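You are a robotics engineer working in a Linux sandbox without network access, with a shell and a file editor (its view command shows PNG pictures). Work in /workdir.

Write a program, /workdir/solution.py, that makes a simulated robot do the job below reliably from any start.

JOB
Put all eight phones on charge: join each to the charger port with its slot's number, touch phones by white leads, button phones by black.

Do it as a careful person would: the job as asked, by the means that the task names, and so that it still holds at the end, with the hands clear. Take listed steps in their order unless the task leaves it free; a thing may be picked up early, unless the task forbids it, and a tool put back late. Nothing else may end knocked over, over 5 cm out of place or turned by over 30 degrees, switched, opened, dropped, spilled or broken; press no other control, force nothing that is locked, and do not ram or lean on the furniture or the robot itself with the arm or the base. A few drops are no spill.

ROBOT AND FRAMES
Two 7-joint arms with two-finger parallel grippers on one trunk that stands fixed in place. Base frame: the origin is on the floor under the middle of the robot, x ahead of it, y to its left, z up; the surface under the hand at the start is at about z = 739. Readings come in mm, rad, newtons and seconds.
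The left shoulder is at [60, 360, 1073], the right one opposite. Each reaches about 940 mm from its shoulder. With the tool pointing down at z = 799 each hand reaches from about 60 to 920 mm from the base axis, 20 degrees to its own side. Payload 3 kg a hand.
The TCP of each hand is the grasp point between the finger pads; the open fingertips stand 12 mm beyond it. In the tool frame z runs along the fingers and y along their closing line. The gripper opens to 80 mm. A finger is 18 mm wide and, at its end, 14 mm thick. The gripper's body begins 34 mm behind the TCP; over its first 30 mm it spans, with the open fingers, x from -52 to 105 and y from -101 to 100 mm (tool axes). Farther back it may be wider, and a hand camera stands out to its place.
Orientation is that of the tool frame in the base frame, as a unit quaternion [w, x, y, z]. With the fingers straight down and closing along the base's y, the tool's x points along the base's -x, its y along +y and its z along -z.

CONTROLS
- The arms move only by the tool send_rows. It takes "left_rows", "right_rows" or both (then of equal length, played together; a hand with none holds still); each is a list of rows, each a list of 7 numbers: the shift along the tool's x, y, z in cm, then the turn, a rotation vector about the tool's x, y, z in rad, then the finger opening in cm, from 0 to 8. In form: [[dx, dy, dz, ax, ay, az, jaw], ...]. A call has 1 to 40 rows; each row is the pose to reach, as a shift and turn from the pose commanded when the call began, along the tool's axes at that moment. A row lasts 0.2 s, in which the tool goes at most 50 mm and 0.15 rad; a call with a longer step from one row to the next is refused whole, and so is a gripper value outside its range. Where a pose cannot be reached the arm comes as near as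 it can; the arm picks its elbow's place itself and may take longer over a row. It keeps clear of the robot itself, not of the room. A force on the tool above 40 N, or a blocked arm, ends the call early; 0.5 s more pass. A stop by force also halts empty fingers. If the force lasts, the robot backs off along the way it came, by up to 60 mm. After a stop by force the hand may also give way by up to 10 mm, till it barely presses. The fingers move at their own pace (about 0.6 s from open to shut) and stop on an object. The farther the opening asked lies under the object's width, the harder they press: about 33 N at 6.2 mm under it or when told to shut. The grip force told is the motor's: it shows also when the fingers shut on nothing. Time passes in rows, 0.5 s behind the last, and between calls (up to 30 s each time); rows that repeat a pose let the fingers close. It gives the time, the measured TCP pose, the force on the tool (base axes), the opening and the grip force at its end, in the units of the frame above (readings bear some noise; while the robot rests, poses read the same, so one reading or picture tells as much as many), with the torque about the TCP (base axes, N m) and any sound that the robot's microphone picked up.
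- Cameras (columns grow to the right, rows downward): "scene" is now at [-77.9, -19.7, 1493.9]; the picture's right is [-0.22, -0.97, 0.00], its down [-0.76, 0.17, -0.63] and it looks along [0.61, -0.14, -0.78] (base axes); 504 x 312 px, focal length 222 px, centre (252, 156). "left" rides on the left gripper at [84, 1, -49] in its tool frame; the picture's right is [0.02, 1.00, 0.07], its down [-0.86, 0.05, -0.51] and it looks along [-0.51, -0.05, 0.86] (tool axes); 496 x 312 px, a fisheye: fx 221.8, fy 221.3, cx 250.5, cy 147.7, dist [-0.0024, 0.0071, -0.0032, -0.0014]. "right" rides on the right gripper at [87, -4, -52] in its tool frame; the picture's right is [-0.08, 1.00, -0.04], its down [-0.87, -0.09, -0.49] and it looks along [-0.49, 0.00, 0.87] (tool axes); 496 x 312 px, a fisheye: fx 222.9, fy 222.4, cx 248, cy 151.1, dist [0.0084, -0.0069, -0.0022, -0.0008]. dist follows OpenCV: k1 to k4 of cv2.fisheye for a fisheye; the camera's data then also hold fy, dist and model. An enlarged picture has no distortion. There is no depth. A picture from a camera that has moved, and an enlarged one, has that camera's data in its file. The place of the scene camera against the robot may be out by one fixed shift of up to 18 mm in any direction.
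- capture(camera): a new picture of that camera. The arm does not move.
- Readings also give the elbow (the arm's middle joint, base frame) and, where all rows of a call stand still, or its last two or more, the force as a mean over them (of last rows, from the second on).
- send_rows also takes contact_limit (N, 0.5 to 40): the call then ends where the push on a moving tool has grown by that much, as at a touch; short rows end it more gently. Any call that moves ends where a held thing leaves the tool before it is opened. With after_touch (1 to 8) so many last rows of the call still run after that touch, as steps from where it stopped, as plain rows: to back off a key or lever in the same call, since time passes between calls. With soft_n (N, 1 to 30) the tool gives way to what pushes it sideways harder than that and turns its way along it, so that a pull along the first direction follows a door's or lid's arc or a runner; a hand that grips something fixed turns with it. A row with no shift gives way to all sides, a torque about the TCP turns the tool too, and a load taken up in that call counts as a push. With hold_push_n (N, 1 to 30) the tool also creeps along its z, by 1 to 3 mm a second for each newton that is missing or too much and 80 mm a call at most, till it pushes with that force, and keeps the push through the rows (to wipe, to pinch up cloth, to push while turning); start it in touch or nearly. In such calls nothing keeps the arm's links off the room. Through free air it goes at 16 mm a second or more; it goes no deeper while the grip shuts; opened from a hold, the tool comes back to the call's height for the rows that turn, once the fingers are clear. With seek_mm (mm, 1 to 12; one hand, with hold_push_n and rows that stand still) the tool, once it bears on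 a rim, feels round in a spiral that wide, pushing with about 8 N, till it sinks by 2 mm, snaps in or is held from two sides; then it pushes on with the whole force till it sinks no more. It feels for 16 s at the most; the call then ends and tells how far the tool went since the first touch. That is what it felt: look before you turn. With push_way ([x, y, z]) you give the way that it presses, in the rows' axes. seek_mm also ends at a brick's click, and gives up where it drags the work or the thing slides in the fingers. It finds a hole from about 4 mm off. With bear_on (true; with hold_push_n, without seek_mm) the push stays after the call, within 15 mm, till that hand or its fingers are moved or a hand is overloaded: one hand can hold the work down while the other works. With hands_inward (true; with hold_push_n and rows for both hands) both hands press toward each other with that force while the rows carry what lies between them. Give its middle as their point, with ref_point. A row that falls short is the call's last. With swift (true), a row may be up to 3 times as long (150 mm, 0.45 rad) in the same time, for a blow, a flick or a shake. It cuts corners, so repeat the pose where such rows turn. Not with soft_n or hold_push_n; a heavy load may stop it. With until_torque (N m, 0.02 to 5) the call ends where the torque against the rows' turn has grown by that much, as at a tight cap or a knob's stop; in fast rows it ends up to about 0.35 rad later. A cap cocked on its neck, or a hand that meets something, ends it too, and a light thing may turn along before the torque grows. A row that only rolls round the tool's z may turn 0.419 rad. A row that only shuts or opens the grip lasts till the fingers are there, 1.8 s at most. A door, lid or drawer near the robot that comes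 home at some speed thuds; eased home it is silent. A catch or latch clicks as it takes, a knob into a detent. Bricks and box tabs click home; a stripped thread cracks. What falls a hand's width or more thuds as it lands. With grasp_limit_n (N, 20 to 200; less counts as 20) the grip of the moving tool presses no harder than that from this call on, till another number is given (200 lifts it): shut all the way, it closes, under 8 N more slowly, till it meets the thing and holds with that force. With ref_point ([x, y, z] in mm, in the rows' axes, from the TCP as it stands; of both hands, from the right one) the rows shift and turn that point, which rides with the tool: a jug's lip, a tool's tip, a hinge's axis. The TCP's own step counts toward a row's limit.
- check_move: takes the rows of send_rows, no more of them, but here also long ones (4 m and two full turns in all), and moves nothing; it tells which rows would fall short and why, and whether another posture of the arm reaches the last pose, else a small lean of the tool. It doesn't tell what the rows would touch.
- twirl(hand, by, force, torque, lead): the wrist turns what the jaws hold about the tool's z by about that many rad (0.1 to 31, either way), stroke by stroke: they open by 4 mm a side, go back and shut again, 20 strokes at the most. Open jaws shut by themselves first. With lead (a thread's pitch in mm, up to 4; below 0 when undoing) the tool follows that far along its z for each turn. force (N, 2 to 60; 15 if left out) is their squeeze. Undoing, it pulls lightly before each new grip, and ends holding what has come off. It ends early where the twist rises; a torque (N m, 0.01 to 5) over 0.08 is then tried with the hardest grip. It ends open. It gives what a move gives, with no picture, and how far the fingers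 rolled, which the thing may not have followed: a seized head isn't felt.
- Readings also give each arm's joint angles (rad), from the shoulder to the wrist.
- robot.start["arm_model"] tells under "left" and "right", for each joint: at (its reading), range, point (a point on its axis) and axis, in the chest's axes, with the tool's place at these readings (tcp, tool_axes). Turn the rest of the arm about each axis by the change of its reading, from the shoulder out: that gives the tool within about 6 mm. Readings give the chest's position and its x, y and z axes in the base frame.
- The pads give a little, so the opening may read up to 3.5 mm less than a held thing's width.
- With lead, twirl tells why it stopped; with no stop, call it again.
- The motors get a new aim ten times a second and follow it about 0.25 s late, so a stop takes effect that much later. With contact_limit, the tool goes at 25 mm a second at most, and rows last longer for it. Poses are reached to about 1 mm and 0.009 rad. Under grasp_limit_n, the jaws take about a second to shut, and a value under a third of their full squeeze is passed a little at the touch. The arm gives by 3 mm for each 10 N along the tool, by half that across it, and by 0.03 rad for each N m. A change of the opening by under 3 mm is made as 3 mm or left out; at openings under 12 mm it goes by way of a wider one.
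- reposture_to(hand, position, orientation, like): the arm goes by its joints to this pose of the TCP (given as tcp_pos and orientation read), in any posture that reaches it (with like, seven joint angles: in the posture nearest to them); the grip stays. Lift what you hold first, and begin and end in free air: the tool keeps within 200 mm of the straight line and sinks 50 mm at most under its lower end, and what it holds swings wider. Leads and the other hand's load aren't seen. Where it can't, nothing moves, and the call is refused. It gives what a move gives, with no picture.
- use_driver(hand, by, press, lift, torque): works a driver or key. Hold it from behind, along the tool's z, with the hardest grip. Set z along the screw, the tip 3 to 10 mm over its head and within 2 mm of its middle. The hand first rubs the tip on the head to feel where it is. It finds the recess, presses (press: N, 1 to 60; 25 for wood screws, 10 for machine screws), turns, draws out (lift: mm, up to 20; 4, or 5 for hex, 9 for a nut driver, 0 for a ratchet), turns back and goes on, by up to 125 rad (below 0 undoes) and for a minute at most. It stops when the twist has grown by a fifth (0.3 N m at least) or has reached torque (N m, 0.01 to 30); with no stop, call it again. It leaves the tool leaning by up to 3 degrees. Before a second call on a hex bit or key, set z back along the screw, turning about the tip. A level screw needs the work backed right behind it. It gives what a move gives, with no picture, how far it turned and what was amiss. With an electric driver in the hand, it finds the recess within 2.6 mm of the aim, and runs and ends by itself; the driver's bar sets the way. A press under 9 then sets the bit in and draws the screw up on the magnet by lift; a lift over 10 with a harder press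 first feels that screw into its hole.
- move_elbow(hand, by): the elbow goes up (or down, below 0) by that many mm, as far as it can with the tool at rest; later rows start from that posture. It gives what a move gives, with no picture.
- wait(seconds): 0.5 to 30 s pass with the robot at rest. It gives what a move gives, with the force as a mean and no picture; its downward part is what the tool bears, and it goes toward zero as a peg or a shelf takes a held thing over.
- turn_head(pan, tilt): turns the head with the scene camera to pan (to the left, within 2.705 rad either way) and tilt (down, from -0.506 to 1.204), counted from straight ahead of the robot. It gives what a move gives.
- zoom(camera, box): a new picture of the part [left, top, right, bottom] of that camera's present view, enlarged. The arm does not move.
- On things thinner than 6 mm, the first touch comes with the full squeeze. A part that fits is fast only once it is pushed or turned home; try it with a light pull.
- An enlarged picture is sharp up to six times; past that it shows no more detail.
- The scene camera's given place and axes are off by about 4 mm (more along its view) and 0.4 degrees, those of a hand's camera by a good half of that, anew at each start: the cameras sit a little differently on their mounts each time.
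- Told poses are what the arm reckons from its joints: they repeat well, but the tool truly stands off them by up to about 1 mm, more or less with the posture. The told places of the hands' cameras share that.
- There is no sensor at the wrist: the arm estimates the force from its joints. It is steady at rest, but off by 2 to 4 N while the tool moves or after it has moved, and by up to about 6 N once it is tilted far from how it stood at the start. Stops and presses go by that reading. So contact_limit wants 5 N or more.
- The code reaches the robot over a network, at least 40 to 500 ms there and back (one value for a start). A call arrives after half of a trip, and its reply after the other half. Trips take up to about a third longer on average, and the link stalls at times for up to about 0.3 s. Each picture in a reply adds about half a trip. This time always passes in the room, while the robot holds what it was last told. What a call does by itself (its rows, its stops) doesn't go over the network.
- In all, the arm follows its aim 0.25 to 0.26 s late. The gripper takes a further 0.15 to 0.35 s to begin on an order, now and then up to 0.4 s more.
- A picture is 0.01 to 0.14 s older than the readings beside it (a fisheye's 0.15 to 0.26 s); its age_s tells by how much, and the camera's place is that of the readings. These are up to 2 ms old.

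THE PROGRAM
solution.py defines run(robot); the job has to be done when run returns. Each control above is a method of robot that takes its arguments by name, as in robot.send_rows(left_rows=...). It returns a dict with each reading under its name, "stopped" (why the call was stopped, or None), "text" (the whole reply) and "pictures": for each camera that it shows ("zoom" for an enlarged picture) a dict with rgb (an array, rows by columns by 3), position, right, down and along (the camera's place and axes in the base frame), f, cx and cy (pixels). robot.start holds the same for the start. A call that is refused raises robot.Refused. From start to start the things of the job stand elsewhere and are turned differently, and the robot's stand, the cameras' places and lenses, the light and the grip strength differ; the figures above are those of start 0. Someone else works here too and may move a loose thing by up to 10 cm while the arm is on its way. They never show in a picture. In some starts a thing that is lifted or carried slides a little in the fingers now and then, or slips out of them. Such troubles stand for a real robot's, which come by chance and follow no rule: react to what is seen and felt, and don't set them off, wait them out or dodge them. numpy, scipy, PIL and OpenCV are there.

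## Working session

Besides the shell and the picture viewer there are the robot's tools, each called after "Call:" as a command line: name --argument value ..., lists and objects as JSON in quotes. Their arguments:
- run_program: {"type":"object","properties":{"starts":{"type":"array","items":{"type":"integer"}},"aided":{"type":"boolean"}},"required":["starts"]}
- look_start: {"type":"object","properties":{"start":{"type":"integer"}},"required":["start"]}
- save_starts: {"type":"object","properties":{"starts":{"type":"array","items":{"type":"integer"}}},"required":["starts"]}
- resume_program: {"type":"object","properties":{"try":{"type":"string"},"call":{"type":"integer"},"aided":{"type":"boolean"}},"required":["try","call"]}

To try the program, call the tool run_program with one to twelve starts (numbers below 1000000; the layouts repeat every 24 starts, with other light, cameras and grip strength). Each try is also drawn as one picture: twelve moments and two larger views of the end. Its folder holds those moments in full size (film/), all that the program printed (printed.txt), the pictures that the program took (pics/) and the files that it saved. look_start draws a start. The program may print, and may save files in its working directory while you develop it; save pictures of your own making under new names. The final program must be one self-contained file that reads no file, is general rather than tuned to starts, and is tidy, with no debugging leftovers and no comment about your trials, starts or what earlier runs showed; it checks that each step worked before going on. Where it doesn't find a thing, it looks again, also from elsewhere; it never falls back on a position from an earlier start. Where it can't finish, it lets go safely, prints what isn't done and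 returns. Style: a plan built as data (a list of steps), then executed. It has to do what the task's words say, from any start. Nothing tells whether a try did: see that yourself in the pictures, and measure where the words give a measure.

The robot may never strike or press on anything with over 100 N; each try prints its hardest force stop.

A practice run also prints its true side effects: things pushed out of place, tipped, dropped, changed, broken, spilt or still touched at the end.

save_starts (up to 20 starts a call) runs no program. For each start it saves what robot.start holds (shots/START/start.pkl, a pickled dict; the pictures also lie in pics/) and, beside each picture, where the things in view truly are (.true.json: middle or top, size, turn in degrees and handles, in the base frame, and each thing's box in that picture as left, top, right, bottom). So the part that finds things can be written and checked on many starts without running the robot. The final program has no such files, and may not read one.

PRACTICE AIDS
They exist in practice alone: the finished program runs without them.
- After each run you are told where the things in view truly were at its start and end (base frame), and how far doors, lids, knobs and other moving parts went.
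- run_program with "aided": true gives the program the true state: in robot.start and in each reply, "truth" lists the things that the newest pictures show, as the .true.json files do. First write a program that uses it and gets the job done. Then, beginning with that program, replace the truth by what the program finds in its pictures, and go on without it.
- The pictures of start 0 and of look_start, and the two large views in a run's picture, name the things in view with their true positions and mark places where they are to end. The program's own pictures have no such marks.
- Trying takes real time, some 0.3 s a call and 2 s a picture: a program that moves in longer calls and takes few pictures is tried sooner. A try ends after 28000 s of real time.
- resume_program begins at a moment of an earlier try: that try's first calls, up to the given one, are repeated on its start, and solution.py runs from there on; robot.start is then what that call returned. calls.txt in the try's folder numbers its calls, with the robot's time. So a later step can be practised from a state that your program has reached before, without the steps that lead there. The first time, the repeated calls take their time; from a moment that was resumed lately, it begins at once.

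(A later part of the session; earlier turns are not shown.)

Call:
run_program --starts '[14,15,16,17,18,19,20,21,22,23,2,8]'

```text
start 14: the program crashed; ended at 594 s after 377 calls; force stops 0; side effects: none; picture: runs/025_start14/film.png
truly, at the start (base frame, mm): charging lead middle [638.0, 168.0, 744.0]; charger plug middle [602.0, 64.0, 742.0], turned 174.0 degrees; phone plug middle [644.0, 62.0, 742.0], turned 174.0 degrees; charging lead middle [643.0, 233.0, 740.0]; charger plug middle [657.0, 123.0, 742.0], turned -161.0 degrees; phone plug middle [697.0, 138.0, 742.0], turned -161.0 degrees; charging lead middle [607.0, -500.0, 740.0]; charger plug middle [599.0, -389.0, 742.0], turned -6.0 degrees; phone plug middle [640.0, -395.0, 742.0], turned -6.0 degrees; charging lead middle [759.0, -415.0, 740.0]; charging lead middle [410.0, 144.0, 740.0]; charger plug middle [418.0, 33.0, 742.0], turned -165.0 degrees; phone plug middle [459.0, 42.0, 742.0], turned -165.0 degrees; charging lead middle [546.0, 242.0, 740.0]; charger plug middle [537.0, 132.0, 742.0], turned -174.0 degrees; phone plug middle [579.0, 134.0, 742.0], turned -174.0 degrees
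truly, at the end (base frame, mm): charging lead middle [638.0, 168.0, 744.0]; charger plug middle [602.0, 64.0, 742.0], turned 174.0 degrees; phone plug middle [644.0, 62.0, 742.0], turned 174.0 degrees; charging lead middle [643.0, 233.0, 740.0]; charger plug middle [657.0, 123.0, 742.0], turned -161.0 degrees; phone plug middle [697.0, 138.0, 742.0], turned -161.0 degrees; charging lead middle [607.0, -500.0, 740.0]; charger plug middle [599.0, -389.0, 742.0], turned -6.0 degrees; phone plug middle [640.0, -395.0, 742.0], turned -6.0 degrees; charging lead middle [759.0, -415.0, 740.0]; charger plug middle [761.0, -304.0, 742.0], turned -11.0 degrees; phone plug middle [801.0, -314.0, 742.0], turned -11.0 degrees; charging lead middle [432.0, 108.0, 756.0]; charger plug middle [478.0, 86.0, 746.0], turned -172.0 degrees; phone plug middle [444.0, 227.0, 742.0], turned 177.0 degrees; charging lead middle [663.0, -331.0, 820.0]
Traceback (most recent call last):
  File "solution.py", line 1989, in run
    getattr(job, name)(*arguments)
    ~~~~~~~~~~~~~~~~~~^^^^^^^^^^^^
  File "solution.py", line 1946, in connect
    self.plug_charger(number)
    ~~~~~~~~~~~~~~~~~^^^^^^^^
  File "solution.py", line 1904, in plug_charger
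    if self.lay_ready(chart, crossings):
       ~~~~~~~~~~~~~~^^^^^^^^^^^^^^^^^^
  File "solution.py", line 1876, in lay_ready
    return self.move_lead(
           ~~~~~~~~~~~~~~^
  File "solution.py", line 1819, in move_lead
    self.laid = None if way.drags or snags(hold) else place
                                     ~~~~~^^^^^^
  File "solution.py", line 1795, in snags
    return hold.snags(crossings[hold.plug])
                      ~~~~~~~~~^^^^^^^^^^^
KeyError: Plug(kind=Kind(width=16, thick=9, pin_width=12, pin_thick=4.5, pin_round=0, pin=9, rim=array([[[ 2.8,  6.6,  0. ],
        [ 2.8,  0. ,  0. ]],

       [[ 2.8,  0. ,  0. ],
        [ 2.8, -6.6,  0. ]],

       [[ 2.8, -6.6,  0. ],
        [ 0. , -6.6,  0. ]],

       [[ 0. , -6.6,  0. ],
        [-2.8, -6.6,  0. ]],

       [[-2.8, -6.6,  0. ],
        [-2.8,  0. ,  0. ]],

       [[-2.8,  0. ,  0. ],
        [-2.8,  6.6,  0. ]],

       [[-2.8,  6.6,  0. ],
        [ 0. ,  6.6,  0. ]],

       [[ 0. ,  6.6,  0. ],
        [ 2.8,  6.6,  0. ]],

       [[ 3.5,  7.3,  0. ],
        [ 3.5,  0. ,  0. ]],

       [[ 3.5,  0. ,  0. ],
        [ 3.5, -7.3,  0. ]],

       [[ 3.5, -7.3,  0. ],
        [ 0. , -7.3,  0. ]],

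       [[ 0. , -7.3,  0. ],
        [-3.5, -7.3,  0. ]],

       [[-3.5, -7.3,  0. ],
        [-3.5,  0. ,  0. ]],

       [[-3.5,  0. ,  0. ],
        [-3.5,  7.3,  0. ]],

       [[-3.5,  7.3,  0. ],
        [ 0. ,  7.3,  0. ]],

       [[ 0. ,  7.3,  0. ],
        [ 3.5,  7.3,  0. ]]])), colour='black', place=array([-69.8 , 151.59,   3.4 ]), yaw=np.float64(1.5098371617832593), likeness=np.float64(0.9731662559735943), pitch=np.float64(0.32004406925459805), roll=np.float64(-0.054825111955805195))

start 15: the program crashed; ended at 124 s after 83 calls; force stops 0; side effects: none; picture: runs/025_start15/film.png
truly, at the start (base frame, mm): charging lead middle [504.0, 279.0, 735.0]; charger plug middle [439.0, 189.0, 737.0], turned 155.0 degrees; phone plug middle [477.0, 172.0, 737.0], turned 155.0 degrees; charging lead middle [607.0, 270.0, 735.0]; charger plug middle [561.0, 169.0, 737.0], turned 166.0 degrees; phone plug middle [602.0, 160.0, 737.0], turned 166.0 degrees; charging lead middle [463.0, -377.0, 735.0]; charger plug middle [442.0, -267.0, 737.0], turned 0.0 degrees; phone plug middle [484.0, -270.0, 737.0], turned 0.0 degrees; charging lead middle [535.0, -423.0, 735.0]; charger plug middle [536.0, -312.0, 737.0], turned -11.0 degrees; phone plug middle [577.0, -321.0, 737.0], turned -11.0 degrees; charging lead middle [309.0, 309.0, 738.0]; charger plug middle [274.0, 206.0, 737.0], turned 167.0 degrees; phone plug middle [314.0, 194.0, 738.0], turned 167.0 degrees; charging lead middle [313.0, 211.0, 735.0]
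truly, at the end (base frame, mm): charging lead middle [504.0, 279.0, 735.0]; charger plug middle [439.0, 189.0, 737.0], turned 155.0 degrees; phone plug middle [477.0, 172.0, 737.0], turned 155.0 degrees; charging lead middle [607.0, 270.0, 735.0]; charger plug middle [561.0, 169.0, 737.0], turned 166.0 degrees; phone plug middle [602.0, 160.0, 737.0], turned 166.0 degrees; charging lead middle [463.0, -377.0, 735.0]; charger plug middle [442.0, -267.0, 737.0], turned 0.0 degrees; phone plug middle [484.0, -270.0, 737.0], turned 0.0 degrees; charging lead middle [535.0, -423.0, 735.0]; charger plug middle [536.0, -312.0, 737.0], turned -11.0 degrees; phone plug middle [577.0, -321.0, 737.0], turned -11.0 degrees; charging lead middle [242.0, 144.0, 737.0]; charger plug middle [318.0, 15.0, 739.0], turned -153.0 degrees; phone plug middle [317.0, 282.0, 741.0], turned -40.0 degrees; charging lead middle [312.0, 211.0, 735.0]
Traceback (most recent call last):
  File "solution.py", line 1989, in run
    getattr(job, name)(*arguments)
    ~~~~~~~~~~~~~~~~~~^^^^^^^^^^^^
  File "solution.py", line 1946, in connect
    self.plug_charger(number)
    ~~~~~~~~~~~~~~~~~^^^^^^^^
  File "solution.py", line 1904, in plug_charger
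    if self.lay_ready(chart, crossings):
       ~~~~~~~~~~~~~~^^^^^^^^^^^^^^^^^^
  File "solution.py", line 1876, in lay_ready
    return self.move_lead(
           ~~~~~~~~~~~~~~^
  File "solution.py", line 1819, in move_lead
    self.laid = None if way.drags or snags(hold) else place
                                     ~~~~~^^^^^^
  File "solution.py", line 1795, in snags
    return hold.snags(crossings[hold.plug])
                      ~~~~~~~~~^^^^^^^^^^^
KeyError: Plug(kind=Kind(width=16, thick=9, pin_width=12, pin_thick=4.5, pin_round=0, pin=9, rim=array([[[ 2.8,  6.6,  0. ],
        [ 2.8,  0. ,  0. ]],

       [[ 2.8,  0. ,  0. ],
        [ 2.8, -6.6,  0. ]],

       [[ 2.8, -6.6,  0. ],
        [ 0. , -6.6,  0. ]],

       [[ 0. , -6.6,  0. ],
        [-2.8, -6.6,  0. ]],

       [[-2.8, -6.6,  0. ],
        [-2.8,  0. ,  0. ]],

       [[-2.8,  0. ,  0. ],
        [-2.8,  6.6,  0. ]],

       [[-2.8,  6.6,  0. ],
        [ 0. ,  6.6,  0. ]],

       [[ 0. ,  6.6,  0. ],
        [ 2.8,  6.6,  0. ]],

       [[ 3.5,  7.3,  0. ],
        [ 3.5,  0. ,  0. ]],

       [[ 3.5,  0. ,  0. ],
        [ 3.5, -7.3,  0. ]],

       [[ 3.5, -7.3,  0. ],
        [ 0. , -7.3,  0. ]],

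       [[ 0. , -7.3,  0. ],
        [-3.5, -7.3,  0. ]],

       [[-3.5, -7.3,  0. ],
        [-3.5,  0. ,  0. ]],

       [[-3.5,  0. ,  0. ],
        [-3.5,  7.3,  0. ]],

       [[-3.5,  7.3,  0. ],
        [ 0. ,  7.3,  0. ]],

       [[ 0. ,  7.3,  0. ],
        [ 3.5,  7.3,  0. ]]])), colour='black', place=array([-126.12,  274.86,    3.42]), yaw=np.float64(-1.8362990042655127), likeness=np.float64(0.9337201336478698), pitch=np.float64(0.05537448111301746), roll=np.float64(0.004238389910885321))

start 16: the program crashed; ended at 279 s after 214 calls; force stops 1, the hardest at 65 N; side effects: none; picture: runs/025_start16/film.png
truly, at the start (base frame, mm): charging lead middle [653.0, 168.0, 743.0]; charger plug middle [584.0, 81.0, 745.0], turned 161.0 degrees; phone plug middle [646.0, 54.0, 744.0], turned 163.0 degrees; charging lead middle [752.0, 61.0, 742.0]; phone plug middle [807.0, -34.0, 744.0], turned -161.0 degrees; charging lead middle [579.0, -504.0, 743.0]; charger plug middle [566.0, -395.0, 745.0], turned -4.0 degrees; phone plug middle [608.0, -400.0, 744.0], turned -4.0 degrees; charging lead middle [720.0, -585.0, 742.0]; charger plug middle [692.0, -478.0, 745.0], turned 4.0 degrees; phone plug middle [734.0, -476.0, 744.0], turned 4.0 degrees; charging lead middle [477.0, 73.0, 742.0]; charger plug middle [453.0, -35.0, 745.0], turned 178.0 degrees; phone plug middle [495.0, -39.0, 745.0], turned 178.0 degrees; charging lead middle [595.0, 107.0, 742.0]; charger plug middle [569.0, -6.0, 745.0], turned 177.0 degrees
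truly, at the end (base frame, mm): charging lead middle [653.0, 168.0, 743.0]; charger plug middle [584.0, 81.0, 745.0], turned 161.0 degrees; phone plug middle [646.0, 54.0, 744.0], turned 163.0 degrees; charging lead middle [752.0, 61.0, 742.0]; phone plug middle [807.0, -34.0, 744.0], turned -161.0 degrees; charging lead middle [579.0, -504.0, 743.0]; charger plug middle [566.0, -395.0, 745.0], turned -4.0 degrees; phone plug middle [608.0, -400.0, 744.0], turned -4.0 degrees; charging lead middle [720.0, -585.0, 742.0]; charger plug middle [692.0, -478.0, 745.0], turned 4.0 degrees; phone plug middle [734.0, -476.0, 744.0], turned 4.0 degrees; charging lead middle [437.0, 57.0, 759.0]; charger plug middle [483.0, 30.0, 749.0], turned -177.0 degrees; phone plug middle [461.0, 173.0, 745.0], turned 173.0 degrees; charging lead middle [595.0, 107.0, 742.0]; charger plug middle [569.0, -6.0, 745.0], turned 177.0 degrees
Traceback (most recent call last):
  File "solution.py", line 1989, in run
    getattr(job, name)(*arguments)
    ~~~~~~~~~~~~~~~~~~^^^^^^^^^^^^
  File "solution.py", line 1946, in connect
    self.plug_charger(number)
    ~~~~~~~~~~~~~~~~~^^^^^^^^
  File "solution.py", line 1904, in plug_charger
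    if self.lay_ready(chart, crossings):
       ~~~~~~~~~~~~~~^^^^^^^^^^^^^^^^^^
  File "solution.py", line 1876, in lay_ready
    return self.move_lead(
           ~~~~~~~~~~~~~~^
  File "solution.py", line 1819, in move_lead
    self.laid = None if way.drags or snags(hold) else place
                                     ~~~~~^^^^^^
  File "solution.py", line 1795, in snags
    return hold.snags(crossings[hold.plug])
                      ~~~~~~~~~^^^^^^^^^^^
KeyError: Plug(kind=Kind(width=16, thick=9, pin_width=12, pin_thick=4.5, pin_round=0, pin=9, rim=array([[[ 2.8,  6.6,  0. ],
        [ 2.8,  0. ,  0. ]],

       [[ 2.8,  0. ,  0. ],
        [ 2.8, -6.6,  0. ]],

       [[ 2.8, -6.6,  0. ],
        [ 0. , -6.6,  0. ]],

       [[ 0. , -6.6,  0. ],
        [-2.8, -6.6,  0. ]],

       [[-2.8, -6.6,  0. ],
        [-2.8,  0. ,  0. ]],

       [[-2.8,  0. ,  0. ],
        [-2.8,  6.6,  0. ]],

       [[-2.8,  6.6,  0. ],
        [ 0. ,  6.6,  0. ]],

       [[ 0. ,  6.6,  0. ],
        [ 2.8,  6.6,  0. ]],

       [[ 3.5,  7.3,  0. ],
        [ 3.5,  0. ,  0. ]],

       [[ 3.5,  0. ,  0. ],
        [ 3.5, -7.3,  0. ]],

       [[ 3.5, -7.3,  0. ],
        [ 0. , -7.3,  0. ]],

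       [[ 0. , -7.3,  0. ],
        [-3.5, -7.3,  0. ]],

       [[-3.5, -7.3,  0. ],
        [-3.5,  0. ,  0. ]],

       [[-3.5,  0. ,  0. ],
        [-3.5,  7.3,  0. ]],

       [[-3.5,  7.3,  0. ],
        [ 0. ,  7.3,  0. ]],

       [[ 0. ,  7.3,  0. ],
        [ 3.5,  7.3,  0. ]]])), colour='black', place=array([-75.95, 153.  ,   2.21]), yaw=np.float64(1.361976041816176), likeness=np.float64(0.9765945721529197), pitch=np.float64(0.0676799387963174), roll=np.float64(-0.019932421832348446))

start 17: the program crashed; ended at 928 s after 682 calls; force stops 0; side effects: none; picture: runs/025_start17/film.png
truly, at the start (base frame, mm): charging lead middle [495.0, 235.0, 739.0]; charger plug middle [473.0, 131.0, 741.0], turned 176.0 degrees; phone plug middle [488.0, 125.0, 741.0], turned 173.0 degrees; charging lead middle [662.0, 115.0, 739.0]; phone plug middle [683.0, 7.0, 741.0], turned -180.0 degrees; charging lead middle [486.0, -421.0, 739.0]; charger plug middle [476.0, -311.0, 741.0], turned -5.0 degrees; phone plug middle [517.0, -316.0, 741.0], turned -5.0 degrees; charging lead middle [681.0, -289.0, 739.0]; phone plug middle [690.0, -180.0, 741.0], turned 6.0 degrees; charging lead middle [252.0, 152.0, 739.0]; charger plug middle [260.0, 41.0, 741.0], turned -165.0 degrees; phone plug middle [301.0, 49.0, 742.0], turned -165.0 degrees; charging lead middle [413.0, 176.0, 739.0]; charger plug middle [350.0, 83.0, 741.0], turned 156.0 degrees; phone plug middle [388.0, 68.0, 742.0], turned 159.0 degrees
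truly, at the end (base frame, mm): charging lead middle [495.0, 235.0, 739.0]; charger plug middle [473.0, 131.0, 741.0], turned 176.0 degrees; phone plug middle [488.0, 125.0, 741.0], turned 173.0 degrees; charging lead middle [662.0, 115.0, 739.0]; phone plug middle [683.0, 7.0, 741.0], turned -180.0 degrees; charging lead middle [486.0, -421.0, 739.0]; charger plug middle [478.0, -311.0, 741.0], turned -7.0 degrees; phone plug middle [517.0, -316.0, 741.0], turned -5.0 degrees; charging lead middle [681.0, -289.0, 739.0]; phone plug middle [690.0, -180.0, 741.0], turned 6.0 degrees; charging lead middle [474.0, -361.0, 758.0]; charger plug middle [423.0, -333.0, 744.0], turned -24.0 degrees; phone plug middle [425.0, -464.0, 743.0], turned 141.0 degrees; charging lead middle [488.0, -250.0, 861.0]; charger plug middle [433.0, -210.0, 779.0], turned -85.0 degrees; phone plug middle [526.0, -230.0, 873.0], turned 95.0 degrees
Traceback (most recent call last):
  File "solution.py", line 1989, in run
    getattr(job, name)(*arguments)
    ~~~~~~~~~~~~~~~~~~^^^^^^^^^^^^
  File "solution.py", line 1946, in connect
    self.plug_charger(number)
    ~~~~~~~~~~~~~~~~~^^^^^^^^
  File "solution.py", line 1904, in plug_charger
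    if self.lay_ready(chart, crossings):
       ~~~~~~~~~~~~~~^^^^^^^^^^^^^^^^^^
  File "solution.py", line 1876, in lay_ready
    return self.move_lead(
           ~~~~~~~~~~~~~~^
  File "solution.py", line 1819, in move_lead
    self.laid = None if way.drags or snags(hold) else place
                                     ~~~~~^^^^^^
  File "solution.py", line 1795, in snags
    return hold.snags(crossings[hold.plug])
                      ~~~~~~~~~^^^^^^^^^^^
KeyError: Plug(kind=Kind(width=16, thick=9, pin_width=12, pin_thick=4.5, pin_round=0, pin=9, rim=array([[[ 2.8,  6.6,  0. ],
        [ 2.8,  0. ,  0. ]],

       [[ 2.8,  0. ,  0. ],
        [ 2.8, -6.6,  0. ]],

       [[ 2.8, -6.6,  0. ],
        [ 0. , -6.6,  0. ]],

       [[ 0. , -6.6,  0. ],
        [-2.8, -6.6,  0. ]],

       [[-2.8, -6.6,  0. ],
        [-2.8,  0. ,  0. ]],

       [[-2.8,  0. ,  0. ],
        [-2.8,  6.6,  0. ]],

       [[-2.8,  6.6,  0. ],
        [ 0. ,  6.6,  0. ]],

       [[ 0. ,  6.6,  0. ],
        [ 2.8,  6.6,  0. ]],

       [[ 3.5,  7.3,  0. ],
        [ 3.5,  0. ,  0. ]],

       [[ 3.5,  0. ,  0. ],
        [ 3.5, -7.3,  0. ]],

       [[ 3.5, -7.3,  0. ],
        [ 0. , -7.3,  0. ]],

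       [[ 0. , -7.3,  0. ],
        [-3.5, -7.3,  0. ]],

       [[-3.5, -7.3,  0. ],
        [-3.5,  0. ,  0. ]],

       [[-3.5,  0. ,  0. ],
        [-3.5,  7.3,  0. ]],

       [[-3.5,  7.3,  0. ],
        [ 0. ,  7.3,  0. ]],

       [[ 0. ,  7.3,  0. ],
        [ 3.5,  7.3,  0. ]]])), colour='black', place=array([-145.25, -105.39,    4.71]), yaw=np.float64(1.8182822524320041), likeness=np.float64(0.9719774303122393), pitch=np.float64(0.037146862928186586), roll=np.float64(0.028564670549440563))

start 18: the program crashed; ended at 836 s after 558 calls; force stops 0; side effects: none; picture: runs/025_start18/film.png
truly, at the start (base frame, mm): charging lead middle [626.0, 144.0, 737.0]; charger plug middle [586.0, 41.0, 740.0], turned 170.0 degrees; phone plug middle [628.0, 35.0, 739.0], turned 170.0 degrees; charging lead middle [780.0, 41.0, 737.0]; charging lead middle [551.0, -495.0, 738.0]; charger plug middle [559.0, -379.0, 740.0], turned -13.0 degrees; phone plug middle [600.0, -403.0, 739.0], turned -8.0 degrees; charging lead middle [716.0, -438.0, 737.0]; charging lead middle [462.0, 158.0, 738.0]; charger plug middle [412.0, 59.0, 740.0], turned 164.0 degrees; phone plug middle [451.0, 45.0, 740.0], turned 164.0 degrees; charging lead middle [470.0, 60.0, 738.0]; charger plug middle [425.0, -42.0, 740.0], turned -164.0 degrees; phone plug middle [466.0, -33.0, 740.0], turned -164.0 degrees; charging lead middle [343.0, -453.0, 737.0]; charger plug middle [372.0, -346.0, 740.0], turned -26.0 degrees
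truly, at the end (base frame, mm): charging lead middle [626.0, 144.0, 737.0]; charger plug middle [586.0, 41.0, 740.0], turned 170.0 degrees; phone plug middle [628.0, 35.0, 739.0], turned 170.0 degrees; charging lead middle [780.0, 41.0, 737.0]; charging lead middle [551.0, -495.0, 738.0]; charger plug middle [559.0, -379.0, 740.0], turned -13.0 degrees; charging lead middle [716.0, -438.0, 737.0]; charging lead middle [553.0, -351.0, 859.0]; charger plug middle [524.0, -284.0, 777.0], turned -94.0 degrees; phone plug middle [613.0, -317.0, 871.0], turned -5.0 degrees; charging lead middle [573.0, -270.0, 842.0]; charger plug middle [526.0, -252.0, 778.0], turned 86.0 degrees; phone plug middle [620.0, -229.0, 871.0], turned 85.0 degrees; charging lead middle [365.0, -103.0, 737.0]; charger plug middle [432.0, 34.0, 742.0], turned -31.0 degrees; phone plug middle [451.0, -234.0, 740.0], turned -142.0 degrees
Traceback (most recent call last):
  File "solution.py", line 1989, in run
    getattr(job, name)(*arguments)
    ~~~~~~~~~~~~~~~~~~^^^^^^^^^^^^
  File "solution.py", line 1946, in connect
    self.plug_charger(number)
    ~~~~~~~~~~~~~~~~~^^^^^^^^
  File "solution.py", line 1904, in plug_charger
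    if self.lay_ready(chart, crossings):
       ~~~~~~~~~~~~~~^^^^^^^^^^^^^^^^^^
  File "solution.py", line 1876, in lay_ready
    return self.move_lead(
           ~~~~~~~~~~~~~~^
  File "solution.py", line 1819, in move_lead
    self.laid = None if way.drags or snags(hold) else place
                                     ~~~~~^^^^^^
  File "solution.py", line 1795, in snags
    return hold.snags(crossings[hold.plug])
                      ~~~~~~~~~^^^^^^^^^^^
KeyError: Plug(kind=Kind(width=16, thick=9, pin_width=12, pin_thick=4.5, pin_round=0, pin=9, rim=array([[[ 2.8,  6.6,  0. ],
        [ 2.8,  0. ,  0. ]],

       [[ 2.8,  0. ,  0. ],
        [ 2.8, -6.6,  0. ]],

       [[ 2.8, -6.6,  0. ],
        [ 0. , -6.6,  0. ]],

       [[ 0. , -6.6,  0. ],
        [-2.8, -6.6,  0. ]],

       [[-2.8, -6.6,  0. ],
        [-2.8,  0. ,  0. ]],

       [[-2.8,  0. ,  0. ],
        [-2.8,  6.6,  0. ]],

       [[-2.8,  6.6,  0. ],
        [ 0. ,  6.6,  0. ]],

       [[ 0. ,  6.6,  0. ],
        [ 2.8,  6.6,  0. ]],

       [[ 3.5,  7.3,  0. ],
        [ 3.5,  0. ,  0. ]],

       [[ 3.5,  0. ,  0. ],
        [ 3.5, -7.3,  0. ]],

       [[ 3.5, -7.3,  0. ],
        [ 0. , -7.3,  0. ]],

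       [[ 0. , -7.3,  0. ],
        [-3.5, -7.3,  0. ]],

       [[-3.5, -7.3,  0. ],
        [-3.5,  0. ,  0. ]],

       [[-3.5,  0. ,  0. ],
        [-3.5,  7.3,  0. ]],

       [[-3.5,  7.3,  0. ],
        [ 0. ,  7.3,  0. ]],

       [[ 0. ,  7.3,  0. ],
        [ 3.5,  7.3,  0. ]]])), colour='black', place=array([-141.45, -168.75,    3.27]), yaw=np.float64(1.1788508333315884), likeness=np.float64(0.9723657685792086), pitch=np.float64(0.042249040220974976), roll=np.float64(0.04046724805604118))

start 19: the program crashed; ended at 573 s after 415 calls; force stops 0; side effects: none; picture: runs/025_start19/film.png
truly, at the start (base frame, mm): charging lead middle [565.0, 191.0, 737.0]; charger plug middle [534.0, 92.0, 739.0], turned -180.0 degrees; phone plug middle [571.0, 78.0, 739.0], turned -179.0 degrees; charging lead middle [733.0, 202.0, 737.0]; charger plug middle [696.0, 98.0, 739.0], turned 171.0 degrees; phone plug middle [737.0, 93.0, 739.0], turned 171.0 degrees; charging lead middle [483.0, -439.0, 737.0]; charger plug middle [482.0, -329.0, 739.0], turned -10.0 degrees; phone plug middle [523.0, -337.0, 739.0], turned -10.0 degrees; charging lead middle [656.0, -487.0, 737.0]; charger plug middle [658.0, -377.0, 739.0], turned -12.0 degrees; phone plug middle [699.0, -386.0, 739.0], turned -12.0 degrees; charging lead middle [333.0, 99.0, 737.0]; charger plug middle [355.0, -9.0, 739.0], turned -158.0 degrees; phone plug middle [395.0, 4.0, 740.0], turned -158.0 degrees; charging lead middle [475.0, 175.0, 737.0]
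truly, at the end (base frame, mm): charging lead middle [565.0, 191.0, 737.0]; charger plug middle [534.0, 92.0, 739.0], turned -180.0 degrees; phone plug middle [571.0, 78.0, 739.0], turned -179.0 degrees; charging lead middle [733.0, 202.0, 737.0]; charger plug middle [696.0, 98.0, 739.0], turned 171.0 degrees; phone plug middle [737.0, 93.0, 739.0], turned 171.0 degrees; charging lead middle [483.0, -439.0, 737.0]; charger plug middle [482.0, -329.0, 739.0], turned -10.0 degrees; charging lead middle [656.0, -487.0, 737.0]; charging lead middle [495.0, -283.0, 846.0]; charger plug middle [456.0, -228.0, 777.0], turned -96.0 degrees; phone plug middle [545.0, -264.0, 872.0], turned 85.0 degrees; charging lead middle [451.0, 107.0, 750.0]; charger plug middle [400.0, 101.0, 744.0], turned -10.0 degrees; phone plug middle [444.0, 219.0, 740.0], turned -164.0 degrees; charging lead middle [272.0, -443.0, 738.0]
Traceback (most recent call last):
  File "solution.py", line 1989, in run
    getattr(job, name)(*arguments)
    ~~~~~~~~~~~~~~~~~~^^^^^^^^^^^^
  File "solution.py", line 1946, in connect
    self.plug_charger(number)
    ~~~~~~~~~~~~~~~~~^^^^^^^^
  File "solution.py", line 1904, in plug_charger
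    if self.lay_ready(chart, crossings):
       ~~~~~~~~~~~~~~^^^^^^^^^^^^^^^^^^
  File "solution.py", line 1876, in lay_ready
    return self.move_lead(
           ~~~~~~~~~~~~~~^
  File "solution.py", line 1819, in move_lead
    self.laid = None if way.drags or snags(hold) else place
                                     ~~~~~^^^^^^
  File "solution.py", line 1795, in snags
    return hold.snags(crossings[hold.plug])
                      ~~~~~~~~~^^^^^^^^^^^
KeyError: Plug(kind=Kind(width=16, thick=9, pin_width=12, pin_thick=4.5, pin_round=0, pin=9, rim=array([[[ 2.8,  6.6,  0. ],
        [ 2.8,  0. ,  0. ]],

       [[ 2.8,  0. ,  0. ],
        [ 2.8, -6.6,  0. ]],

       [[ 2.8, -6.6,  0. ],
        [ 0. , -6.6,  0. ]],

       [[ 0. , -6.6,  0. ],
        [-2.8, -6.6,  0. ]],

       [[-2.8, -6.6,  0. ],
        [-2.8,  0. ,  0. ]],

       [[-2.8,  0. ,  0. ],
        [-2.8,  6.6,  0. ]],

       [[-2.8,  6.6,  0. ],
        [ 0. ,  6.6,  0. ]],

       [[ 0. ,  6.6,  0. ],
        [ 2.8,  6.6,  0. ]],

       [[ 3.5,  7.3,  0. ],
        [ 3.5,  0. ,  0. ]],

       [[ 3.5,  0. ,  0. ],
        [ 3.5, -7.3,  0. ]],

       [[ 3.5, -7.3,  0. ],
        [ 0. , -7.3,  0. ]],

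       [[ 0. , -7.3,  0. ],
        [-3.5, -7.3,  0. ]],

       [[-3.5, -7.3,  0. ],
        [-3.5,  0. ,  0. ]],

       [[-3.5,  0. ,  0. ],
        [-3.5,  7.3,  0. ]],

       [[-3.5,  7.3,  0. ],
        [ 0. ,  7.3,  0. ]],

       [[ 0. ,  7.3,  0. ],
        [ 3.5,  7.3,  0. ]]])), colour='black', place=array([-72.51, 164.58,   7.37]), yaw=np.float64(1.3782243877325202), likeness=np.float64(0.9234965705048833), pitch=np.float64(-0.11756766076277558), roll=np.float64(0.16897006089778))

start 20: the program crashed; ended at 565 s after 363 calls; force stops 0; side effects: none; picture: runs/025_start20/film.png
truly, at the start (base frame, mm): charging lead middle [427.0, 264.0, 736.0]; charger plug middle [441.0, 156.0, 737.0], turned -161.0 degrees; phone plug middle [481.0, 166.0, 736.0], turned -160.0 degrees; charging lead middle [544.0, 240.0, 735.0]; charger plug middle [548.0, 129.0, 737.0], turned -167.0 degrees; phone plug middle [589.0, 140.0, 736.0], turned -167.0 degrees; charging lead middle [509.0, -492.0, 735.0]; charger plug middle [460.0, -393.0, 737.0], turned 16.0 degrees; phone plug middle [500.0, -382.0, 736.0], turned 16.0 degrees; charging lead middle [572.0, -463.0, 735.0]; charger plug middle [546.0, -356.0, 737.0], turned 3.0 degrees; phone plug middle [588.0, -355.0, 736.0], turned 3.0 degrees; charging lead middle [275.0, 90.0, 735.0]; charger plug middle [279.0, -21.0, 737.0], turned -167.0 degrees; phone plug middle [320.0, -14.0, 737.0], turned -167.0 degrees; charging lead middle [374.0, 211.0, 735.0]
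truly, at the end (base frame, mm): charging lead middle [423.0, 262.0, 735.0]; charger plug middle [440.0, 156.0, 737.0], turned -158.0 degrees; phone plug middle [481.0, 166.0, 736.0], turned -160.0 degrees; charging lead middle [544.0, 240.0, 735.0]; charger plug middle [548.0, 129.0, 737.0], turned -167.0 degrees; phone plug middle [589.0, 140.0, 736.0], turned -167.0 degrees; charging lead middle [509.0, -492.0, 735.0]; charger plug middle [460.0, -393.0, 737.0], turned 16.0 degrees; charging lead middle [572.0, -463.0, 735.0]; charger plug middle [546.0, -356.0, 737.0], turned 3.0 degrees; charging lead middle [401.0, -200.0, 749.0]; charger plug middle [455.0, -293.0, 746.0], turned 112.0 degrees; phone plug middle [352.0, -24.0, 737.0], turned 20.0 degrees; charging lead middle [296.0, -24.0, 741.0]; charger plug middle [290.0, 98.0, 748.0], turned 177.0 degrees; phone plug middle [320.0, -199.0, 737.0], turned -163.0 degrees
Traceback (most recent call last):
  File "solution.py", line 1989, in run
    getattr(job, name)(*arguments)
    ~~~~~~~~~~~~~~~~~~^^^^^^^^^^^^
  File "solution.py", line 1946, in connect
    self.plug_charger(number)
    ~~~~~~~~~~~~~~~~~^^^^^^^^
  File "solution.py", line 1904, in plug_charger
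    if self.lay_ready(chart, crossings):
       ~~~~~~~~~~~~~~^^^^^^^^^^^^^^^^^^
  File "solution.py", line 1876, in lay_ready
    return self.move_lead(
           ~~~~~~~~~~~~~~^
  File "solution.py", line 1819, in move_lead
    self.laid = None if way.drags or snags(hold) else place
                                     ~~~~~^^^^^^
  File "solution.py", line 1795, in snags
    return hold.snags(crossings[hold.plug])
                      ~~~~~~~~~^^^^^^^^^^^
KeyError: Plug(kind=Kind(width=16, thick=9, pin_width=12, pin_thick=4.5, pin_round=0, pin=9, rim=array([[[ 2.8,  6.6,  0. ],
        [ 2.8,  0. ,  0. ]],

       [[ 2.8,  0. ,  0. ],
        [ 2.8, -6.6,  0. ]],

       [[ 2.8, -6.6,  0. ],
        [ 0. , -6.6,  0. ]],

       [[ 0. , -6.6,  0. ],
        [-2.8, -6.6,  0. ]],

       [[-2.8, -6.6,  0. ],
        [-2.8,  0. ,  0. ]],

       [[-2.8,  0. ,  0. ],
        [-2.8,  6.6,  0. ]],

       [[-2.8,  6.6,  0. ],
        [ 0. ,  6.6,  0. ]],

       [[ 0. ,  6.6,  0. ],
        [ 2.8,  6.6,  0. ]],

       [[ 3.5,  7.3,  0. ],
        [ 3.5,  0. ,  0. ]],

       [[ 3.5,  0. ,  0. ],
        [ 3.5, -7.3,  0. ]],

       [[ 3.5, -7.3,  0. ],
        [ 0. , -7.3,  0. ]],

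       [[ 0. , -7.3,  0. ],
        [-3.5, -7.3,  0. ]],

       [[-3.5, -7.3,  0. ],
        [-3.5,  0. ,  0. ]],

       [[-3.5,  0. ,  0. ],
        [-3.5,  7.3,  0. ]],

       [[-3.5,  7.3,  0. ],
        [ 0. ,  7.3,  0. ]],

       [[ 0. ,  7.3,  0. ],
        [ 3.5,  7.3,  0. ]]])), colour='black', place=array([  -7.94, -278.36,    7.8 ]), yaw=np.float64(2.727968524640807), likeness=np.float64(0.9550608922621716), pitch=np.float64(0.0624645641235253), roll=np.float64(-0.1201318168491039))

start 21: the program crashed; ended at 508 s after 377 calls; force stops 1, the hardest at 67 N; side effects: none; picture: runs/025_start21/film.png
truly, at the start (base frame, mm): charging lead middle [463.0, 297.0, 734.0]; charger plug middle [473.0, 187.0, 737.0], turned -164.0 degrees; phone plug middle [513.0, 200.0, 736.0], turned -164.0 degrees; charging lead middle [613.0, 208.0, 734.0]; phone plug middle [688.0, 135.0, 736.0], turned -135.0 degrees; charging lead middle [560.0, -388.0, 735.0]; charger plug middle [519.0, -287.0, 737.0], turned 9.0 degrees; phone plug middle [560.0, -276.0, 736.0], turned 10.0 degrees; charging lead middle [647.0, -395.0, 734.0]; charger plug middle [638.0, -284.0, 737.0], turned -6.0 degrees; phone plug middle [680.0, -290.0, 736.0], turned -6.0 degrees; charging lead middle [327.0, 161.0, 735.0]; charger plug middle [308.0, 52.0, 737.0], turned -179.0 degrees; phone plug middle [350.0, 50.0, 737.0], turned -179.0 degrees; charging lead middle [363.0, 300.0, 735.0]; charger plug middle [375.0, 190.0, 737.0], turned -163.0 degrees
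truly, at the end (base frame, mm): charging lead middle [463.0, 297.0, 734.0]; charger plug middle [473.0, 187.0, 737.0], turned -164.0 degrees; phone plug middle [513.0, 200.0, 736.0], turned -164.0 degrees; charging lead middle [613.0, 208.0, 734.0]; phone plug middle [688.0, 135.0, 736.0], turned -135.0 degrees; charging lead middle [560.0, -388.0, 735.0]; charger plug middle [519.0, -287.0, 737.0], turned 9.0 degrees; phone plug middle [560.0, -276.0, 736.0], turned 10.0 degrees; charging lead middle [647.0, -395.0, 734.0]; charger plug middle [638.0, -284.0, 737.0], turned -6.0 degrees; phone plug middle [680.0, -290.0, 736.0], turned -6.0 degrees; charging lead middle [404.0, 53.0, 748.0]; charger plug middle [373.0, 87.0, 738.0], turned 6.0 degrees; phone plug middle [397.0, -74.0, 738.0], turned 3.0 degrees; charging lead middle [393.0, 50.0, 751.0]; charger plug middle [355.0, 92.0, 739.0], turned -2.0 degrees
Traceback (most recent call last):
  File "solution.py", line 1989, in run
    getattr(job, name)(*arguments)
    ~~~~~~~~~~~~~~~~~~^^^^^^^^^^^^
  File "solution.py", line 1946, in connect
    self.plug_charger(number)
    ~~~~~~~~~~~~~~~~~^^^^^^^^
  File "solution.py", line 1904, in plug_charger
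    if self.lay_ready(chart, crossings):
       ~~~~~~~~~~~~~~^^^^^^^^^^^^^^^^^^
  File "solution.py", line 1876, in lay_ready
    return self.move_lead(
           ~~~~~~~~~~~~~~^
  File "solution.py", line 1819, in move_lead
    self.laid = None if way.drags or snags(hold) else place
                                     ~~~~~^^^^^^
  File "solution.py", line 1795, in snags
    return hold.snags(crossings[hold.plug])
                      ~~~~~~~~~^^^^^^^^^^^
KeyError: Plug(kind=Kind(width=16, thick=9, pin_width=12, pin_thick=4.5, pin_round=0, pin=9, rim=array([[[ 2.8,  6.6,  0. ],
        [ 2.8,  0. ,  0. ]],

       [[ 2.8,  0. ,  0. ],
        [ 2.8, -6.6,  0. ]],

       [[ 2.8, -6.6,  0. ],
        [ 0. , -6.6,  0. ]],

       [[ 0. , -6.6,  0. ],
        [-2.8, -6.6,  0. ]],

       [[-2.8, -6.6,  0. ],
        [-2.8,  0. ,  0. ]],

       [[-2.8,  0. ,  0. ],
        [-2.8,  6.6,  0. ]],

       [[-2.8,  6.6,  0. ],
        [ 0. ,  6.6,  0. ]],

       [[ 0. ,  6.6,  0. ],
        [ 2.8,  6.6,  0. ]],

       [[ 3.5,  7.3,  0. ],
        [ 3.5,  0. ,  0. ]],

       [[ 3.5,  0. ,  0. ],
        [ 3.5, -7.3,  0. ]],

       [[ 3.5, -7.3,  0. ],
        [ 0. , -7.3,  0. ]],

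       [[ 0. , -7.3,  0. ],
        [-3.5, -7.3,  0. ]],

       [[-3.5, -7.3,  0. ],
        [-3.5,  0. ,  0. ]],

       [[-3.5,  0. ,  0. ],
        [-3.5,  7.3,  0. ]],

       [[-3.5,  7.3,  0. ],
        [ 0. ,  7.3,  0. ]],

       [[ 0. ,  7.3,  0. ],
        [ 3.5,  7.3,  0. ]]])), colour='black', place=array([-122.32, -197.09,    1.53]), yaw=np.float64(1.3434391839893776), likeness=np.float64(0.9801367974139386), pitch=np.float64(-0.010733628485252389), roll=np.float64(0.045170778802647193))

start 22: the program crashed; ended at 451 s after 302 calls; force stops 0; side effects: none; picture: runs/025_start22/film.png
truly, at the start (base frame, mm): charging lead middle [586.0, 210.0, 743.0]; charger plug middle [543.0, 107.0, 745.0], turned 168.0 degrees; phone plug middle [585.0, 100.0, 745.0], turned 168.0 degrees; charging lead middle [791.0, 192.0, 743.0]; charger plug middle [739.0, 106.0, 745.0], turned 142.0 degrees; phone plug middle [772.0, 81.0, 745.0], turned 142.0 degrees; charging lead middle [532.0, -433.0, 743.0]; charger plug middle [503.0, -326.0, 745.0], turned 4.0 degrees; phone plug middle [545.0, -324.0, 745.0], turned 4.0 degrees; charging lead middle [656.0, -476.0, 743.0]; charger plug middle [585.0, -392.0, 745.0], turned 30.0 degrees; phone plug middle [622.0, -372.0, 745.0], turned 30.0 degrees; charging lead middle [400.0, 301.0, 743.0]; charger plug middle [394.0, 210.0, 745.0], turned 169.0 degrees; phone plug middle [435.0, 200.0, 746.0], turned 169.0 degrees; charging lead middle [348.0, 127.0, 743.0]
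truly, at the end (base frame, mm): charging lead middle [586.0, 210.0, 743.0]; charger plug middle [543.0, 107.0, 745.0], turned 168.0 degrees; phone plug middle [585.0, 100.0, 745.0], turned 168.0 degrees; charging lead middle [791.0, 192.0, 743.0]; charger plug middle [739.0, 106.0, 745.0], turned 142.0 degrees; phone plug middle [772.0, 81.0, 745.0], turned 142.0 degrees; charging lead middle [532.0, -433.0, 743.0]; charger plug middle [503.0, -326.0, 745.0], turned 4.0 degrees; phone plug middle [545.0, -324.0, 745.0], turned 4.0 degrees; charging lead middle [656.0, -476.0, 743.0]; charger plug middle [585.0, -392.0, 745.0], turned 30.0 degrees; phone plug middle [622.0, -372.0, 745.0], turned 30.0 degrees; charging lead middle [436.0, -143.0, 769.0]; charger plug middle [477.0, -207.0, 783.0], turned -94.0 degrees; phone plug middle [413.0, 13.0, 747.0], turned -17.0 degrees; charging lead middle [433.0, -6.0, 754.0]
  getattr(job, name)(*arguments)
    ~~~~~~~~~~~~~~~~~~^^^^^^^^^^^^
  File "solution.py", line 1948, in connect
    self.plug_phone(number)
    ~~~~~~~~~~~~~~~^^^^^^^^
  File "solution.py", line 1935, in plug_phone
    laid = self.move_lead(chart, {plug: []},
                          lambda hold: (shifting(hold, spot, bearing(spot - port)) for spot in best))
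  File "solution.py", line 1819, in move_lead
    self.laid = None if way.drags or snags(hold) else place
                                     ~~~~~^^^^^^
  File "solution.py", line 1795, in snags
    return hold.snags(crossings[hold.plug])
                      ~~~~~~~~~^^^^^^^^^^^
KeyError: Plug(kind=Kind(width=9.5, thick=9, pin_width=3.3, pin_thick=3.3, pin_round=1.65, pin=14, rim=array([[[ 2.2 ,  0.  ,  0.  ],
        [ 1.91,  1.1 ,  0.  ]],

       [[ 1.91,  1.1 ,  0.  ],
        [ 1.1 ,  1.91,  0.  ]],

       [[ 1.1 ,  1.91,  0.  ],
        [ 0.  ,  2.2 ,  0.  ]],

       [[ 0.  ,  2.2 ,  0.  ],
        [-1.1 ,  1.91,  0.  ]],

       [[-1.1 ,  1.91,  0.  ],
        [-1.91,  1.1 ,  0.  ]],

       [[-1.91,  1.1 ,  0.  ],
        [-2.2 ,  0.  ,  0.  ]],

       [[-2.2 ,  0.  ,  0.  ],
        [-1.91, -1.1 ,  0.  ]],

       [[-1.91, -1.1 ,  0.  ],
        [-1.1 , -1.91,  0.  ]],

       [[-1.1 , -1.91,  0.  ],
        [-0.  , -2.2 ,  0.  ]],

       [[-0.  , -2.2 ,  0.  ],
        [ 1.1 , -1.91,  0.  ]],

       [[ 1.1 , -1.91,  0.  ],
        [ 1.91, -1.1 ,  0.  ]],

       [[ 1.91, -1.1 ,  0.  ],
        [ 2.2 ,  0.  ,  0.  ]],

       [[ 3.1 ,  0.  ,  0.  ],
        [ 2.68,  1.55,  0.  ]],

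       [[ 2.68,  1.55,  0.  ],
        [ 1.55,  2.68,  0.  ]],

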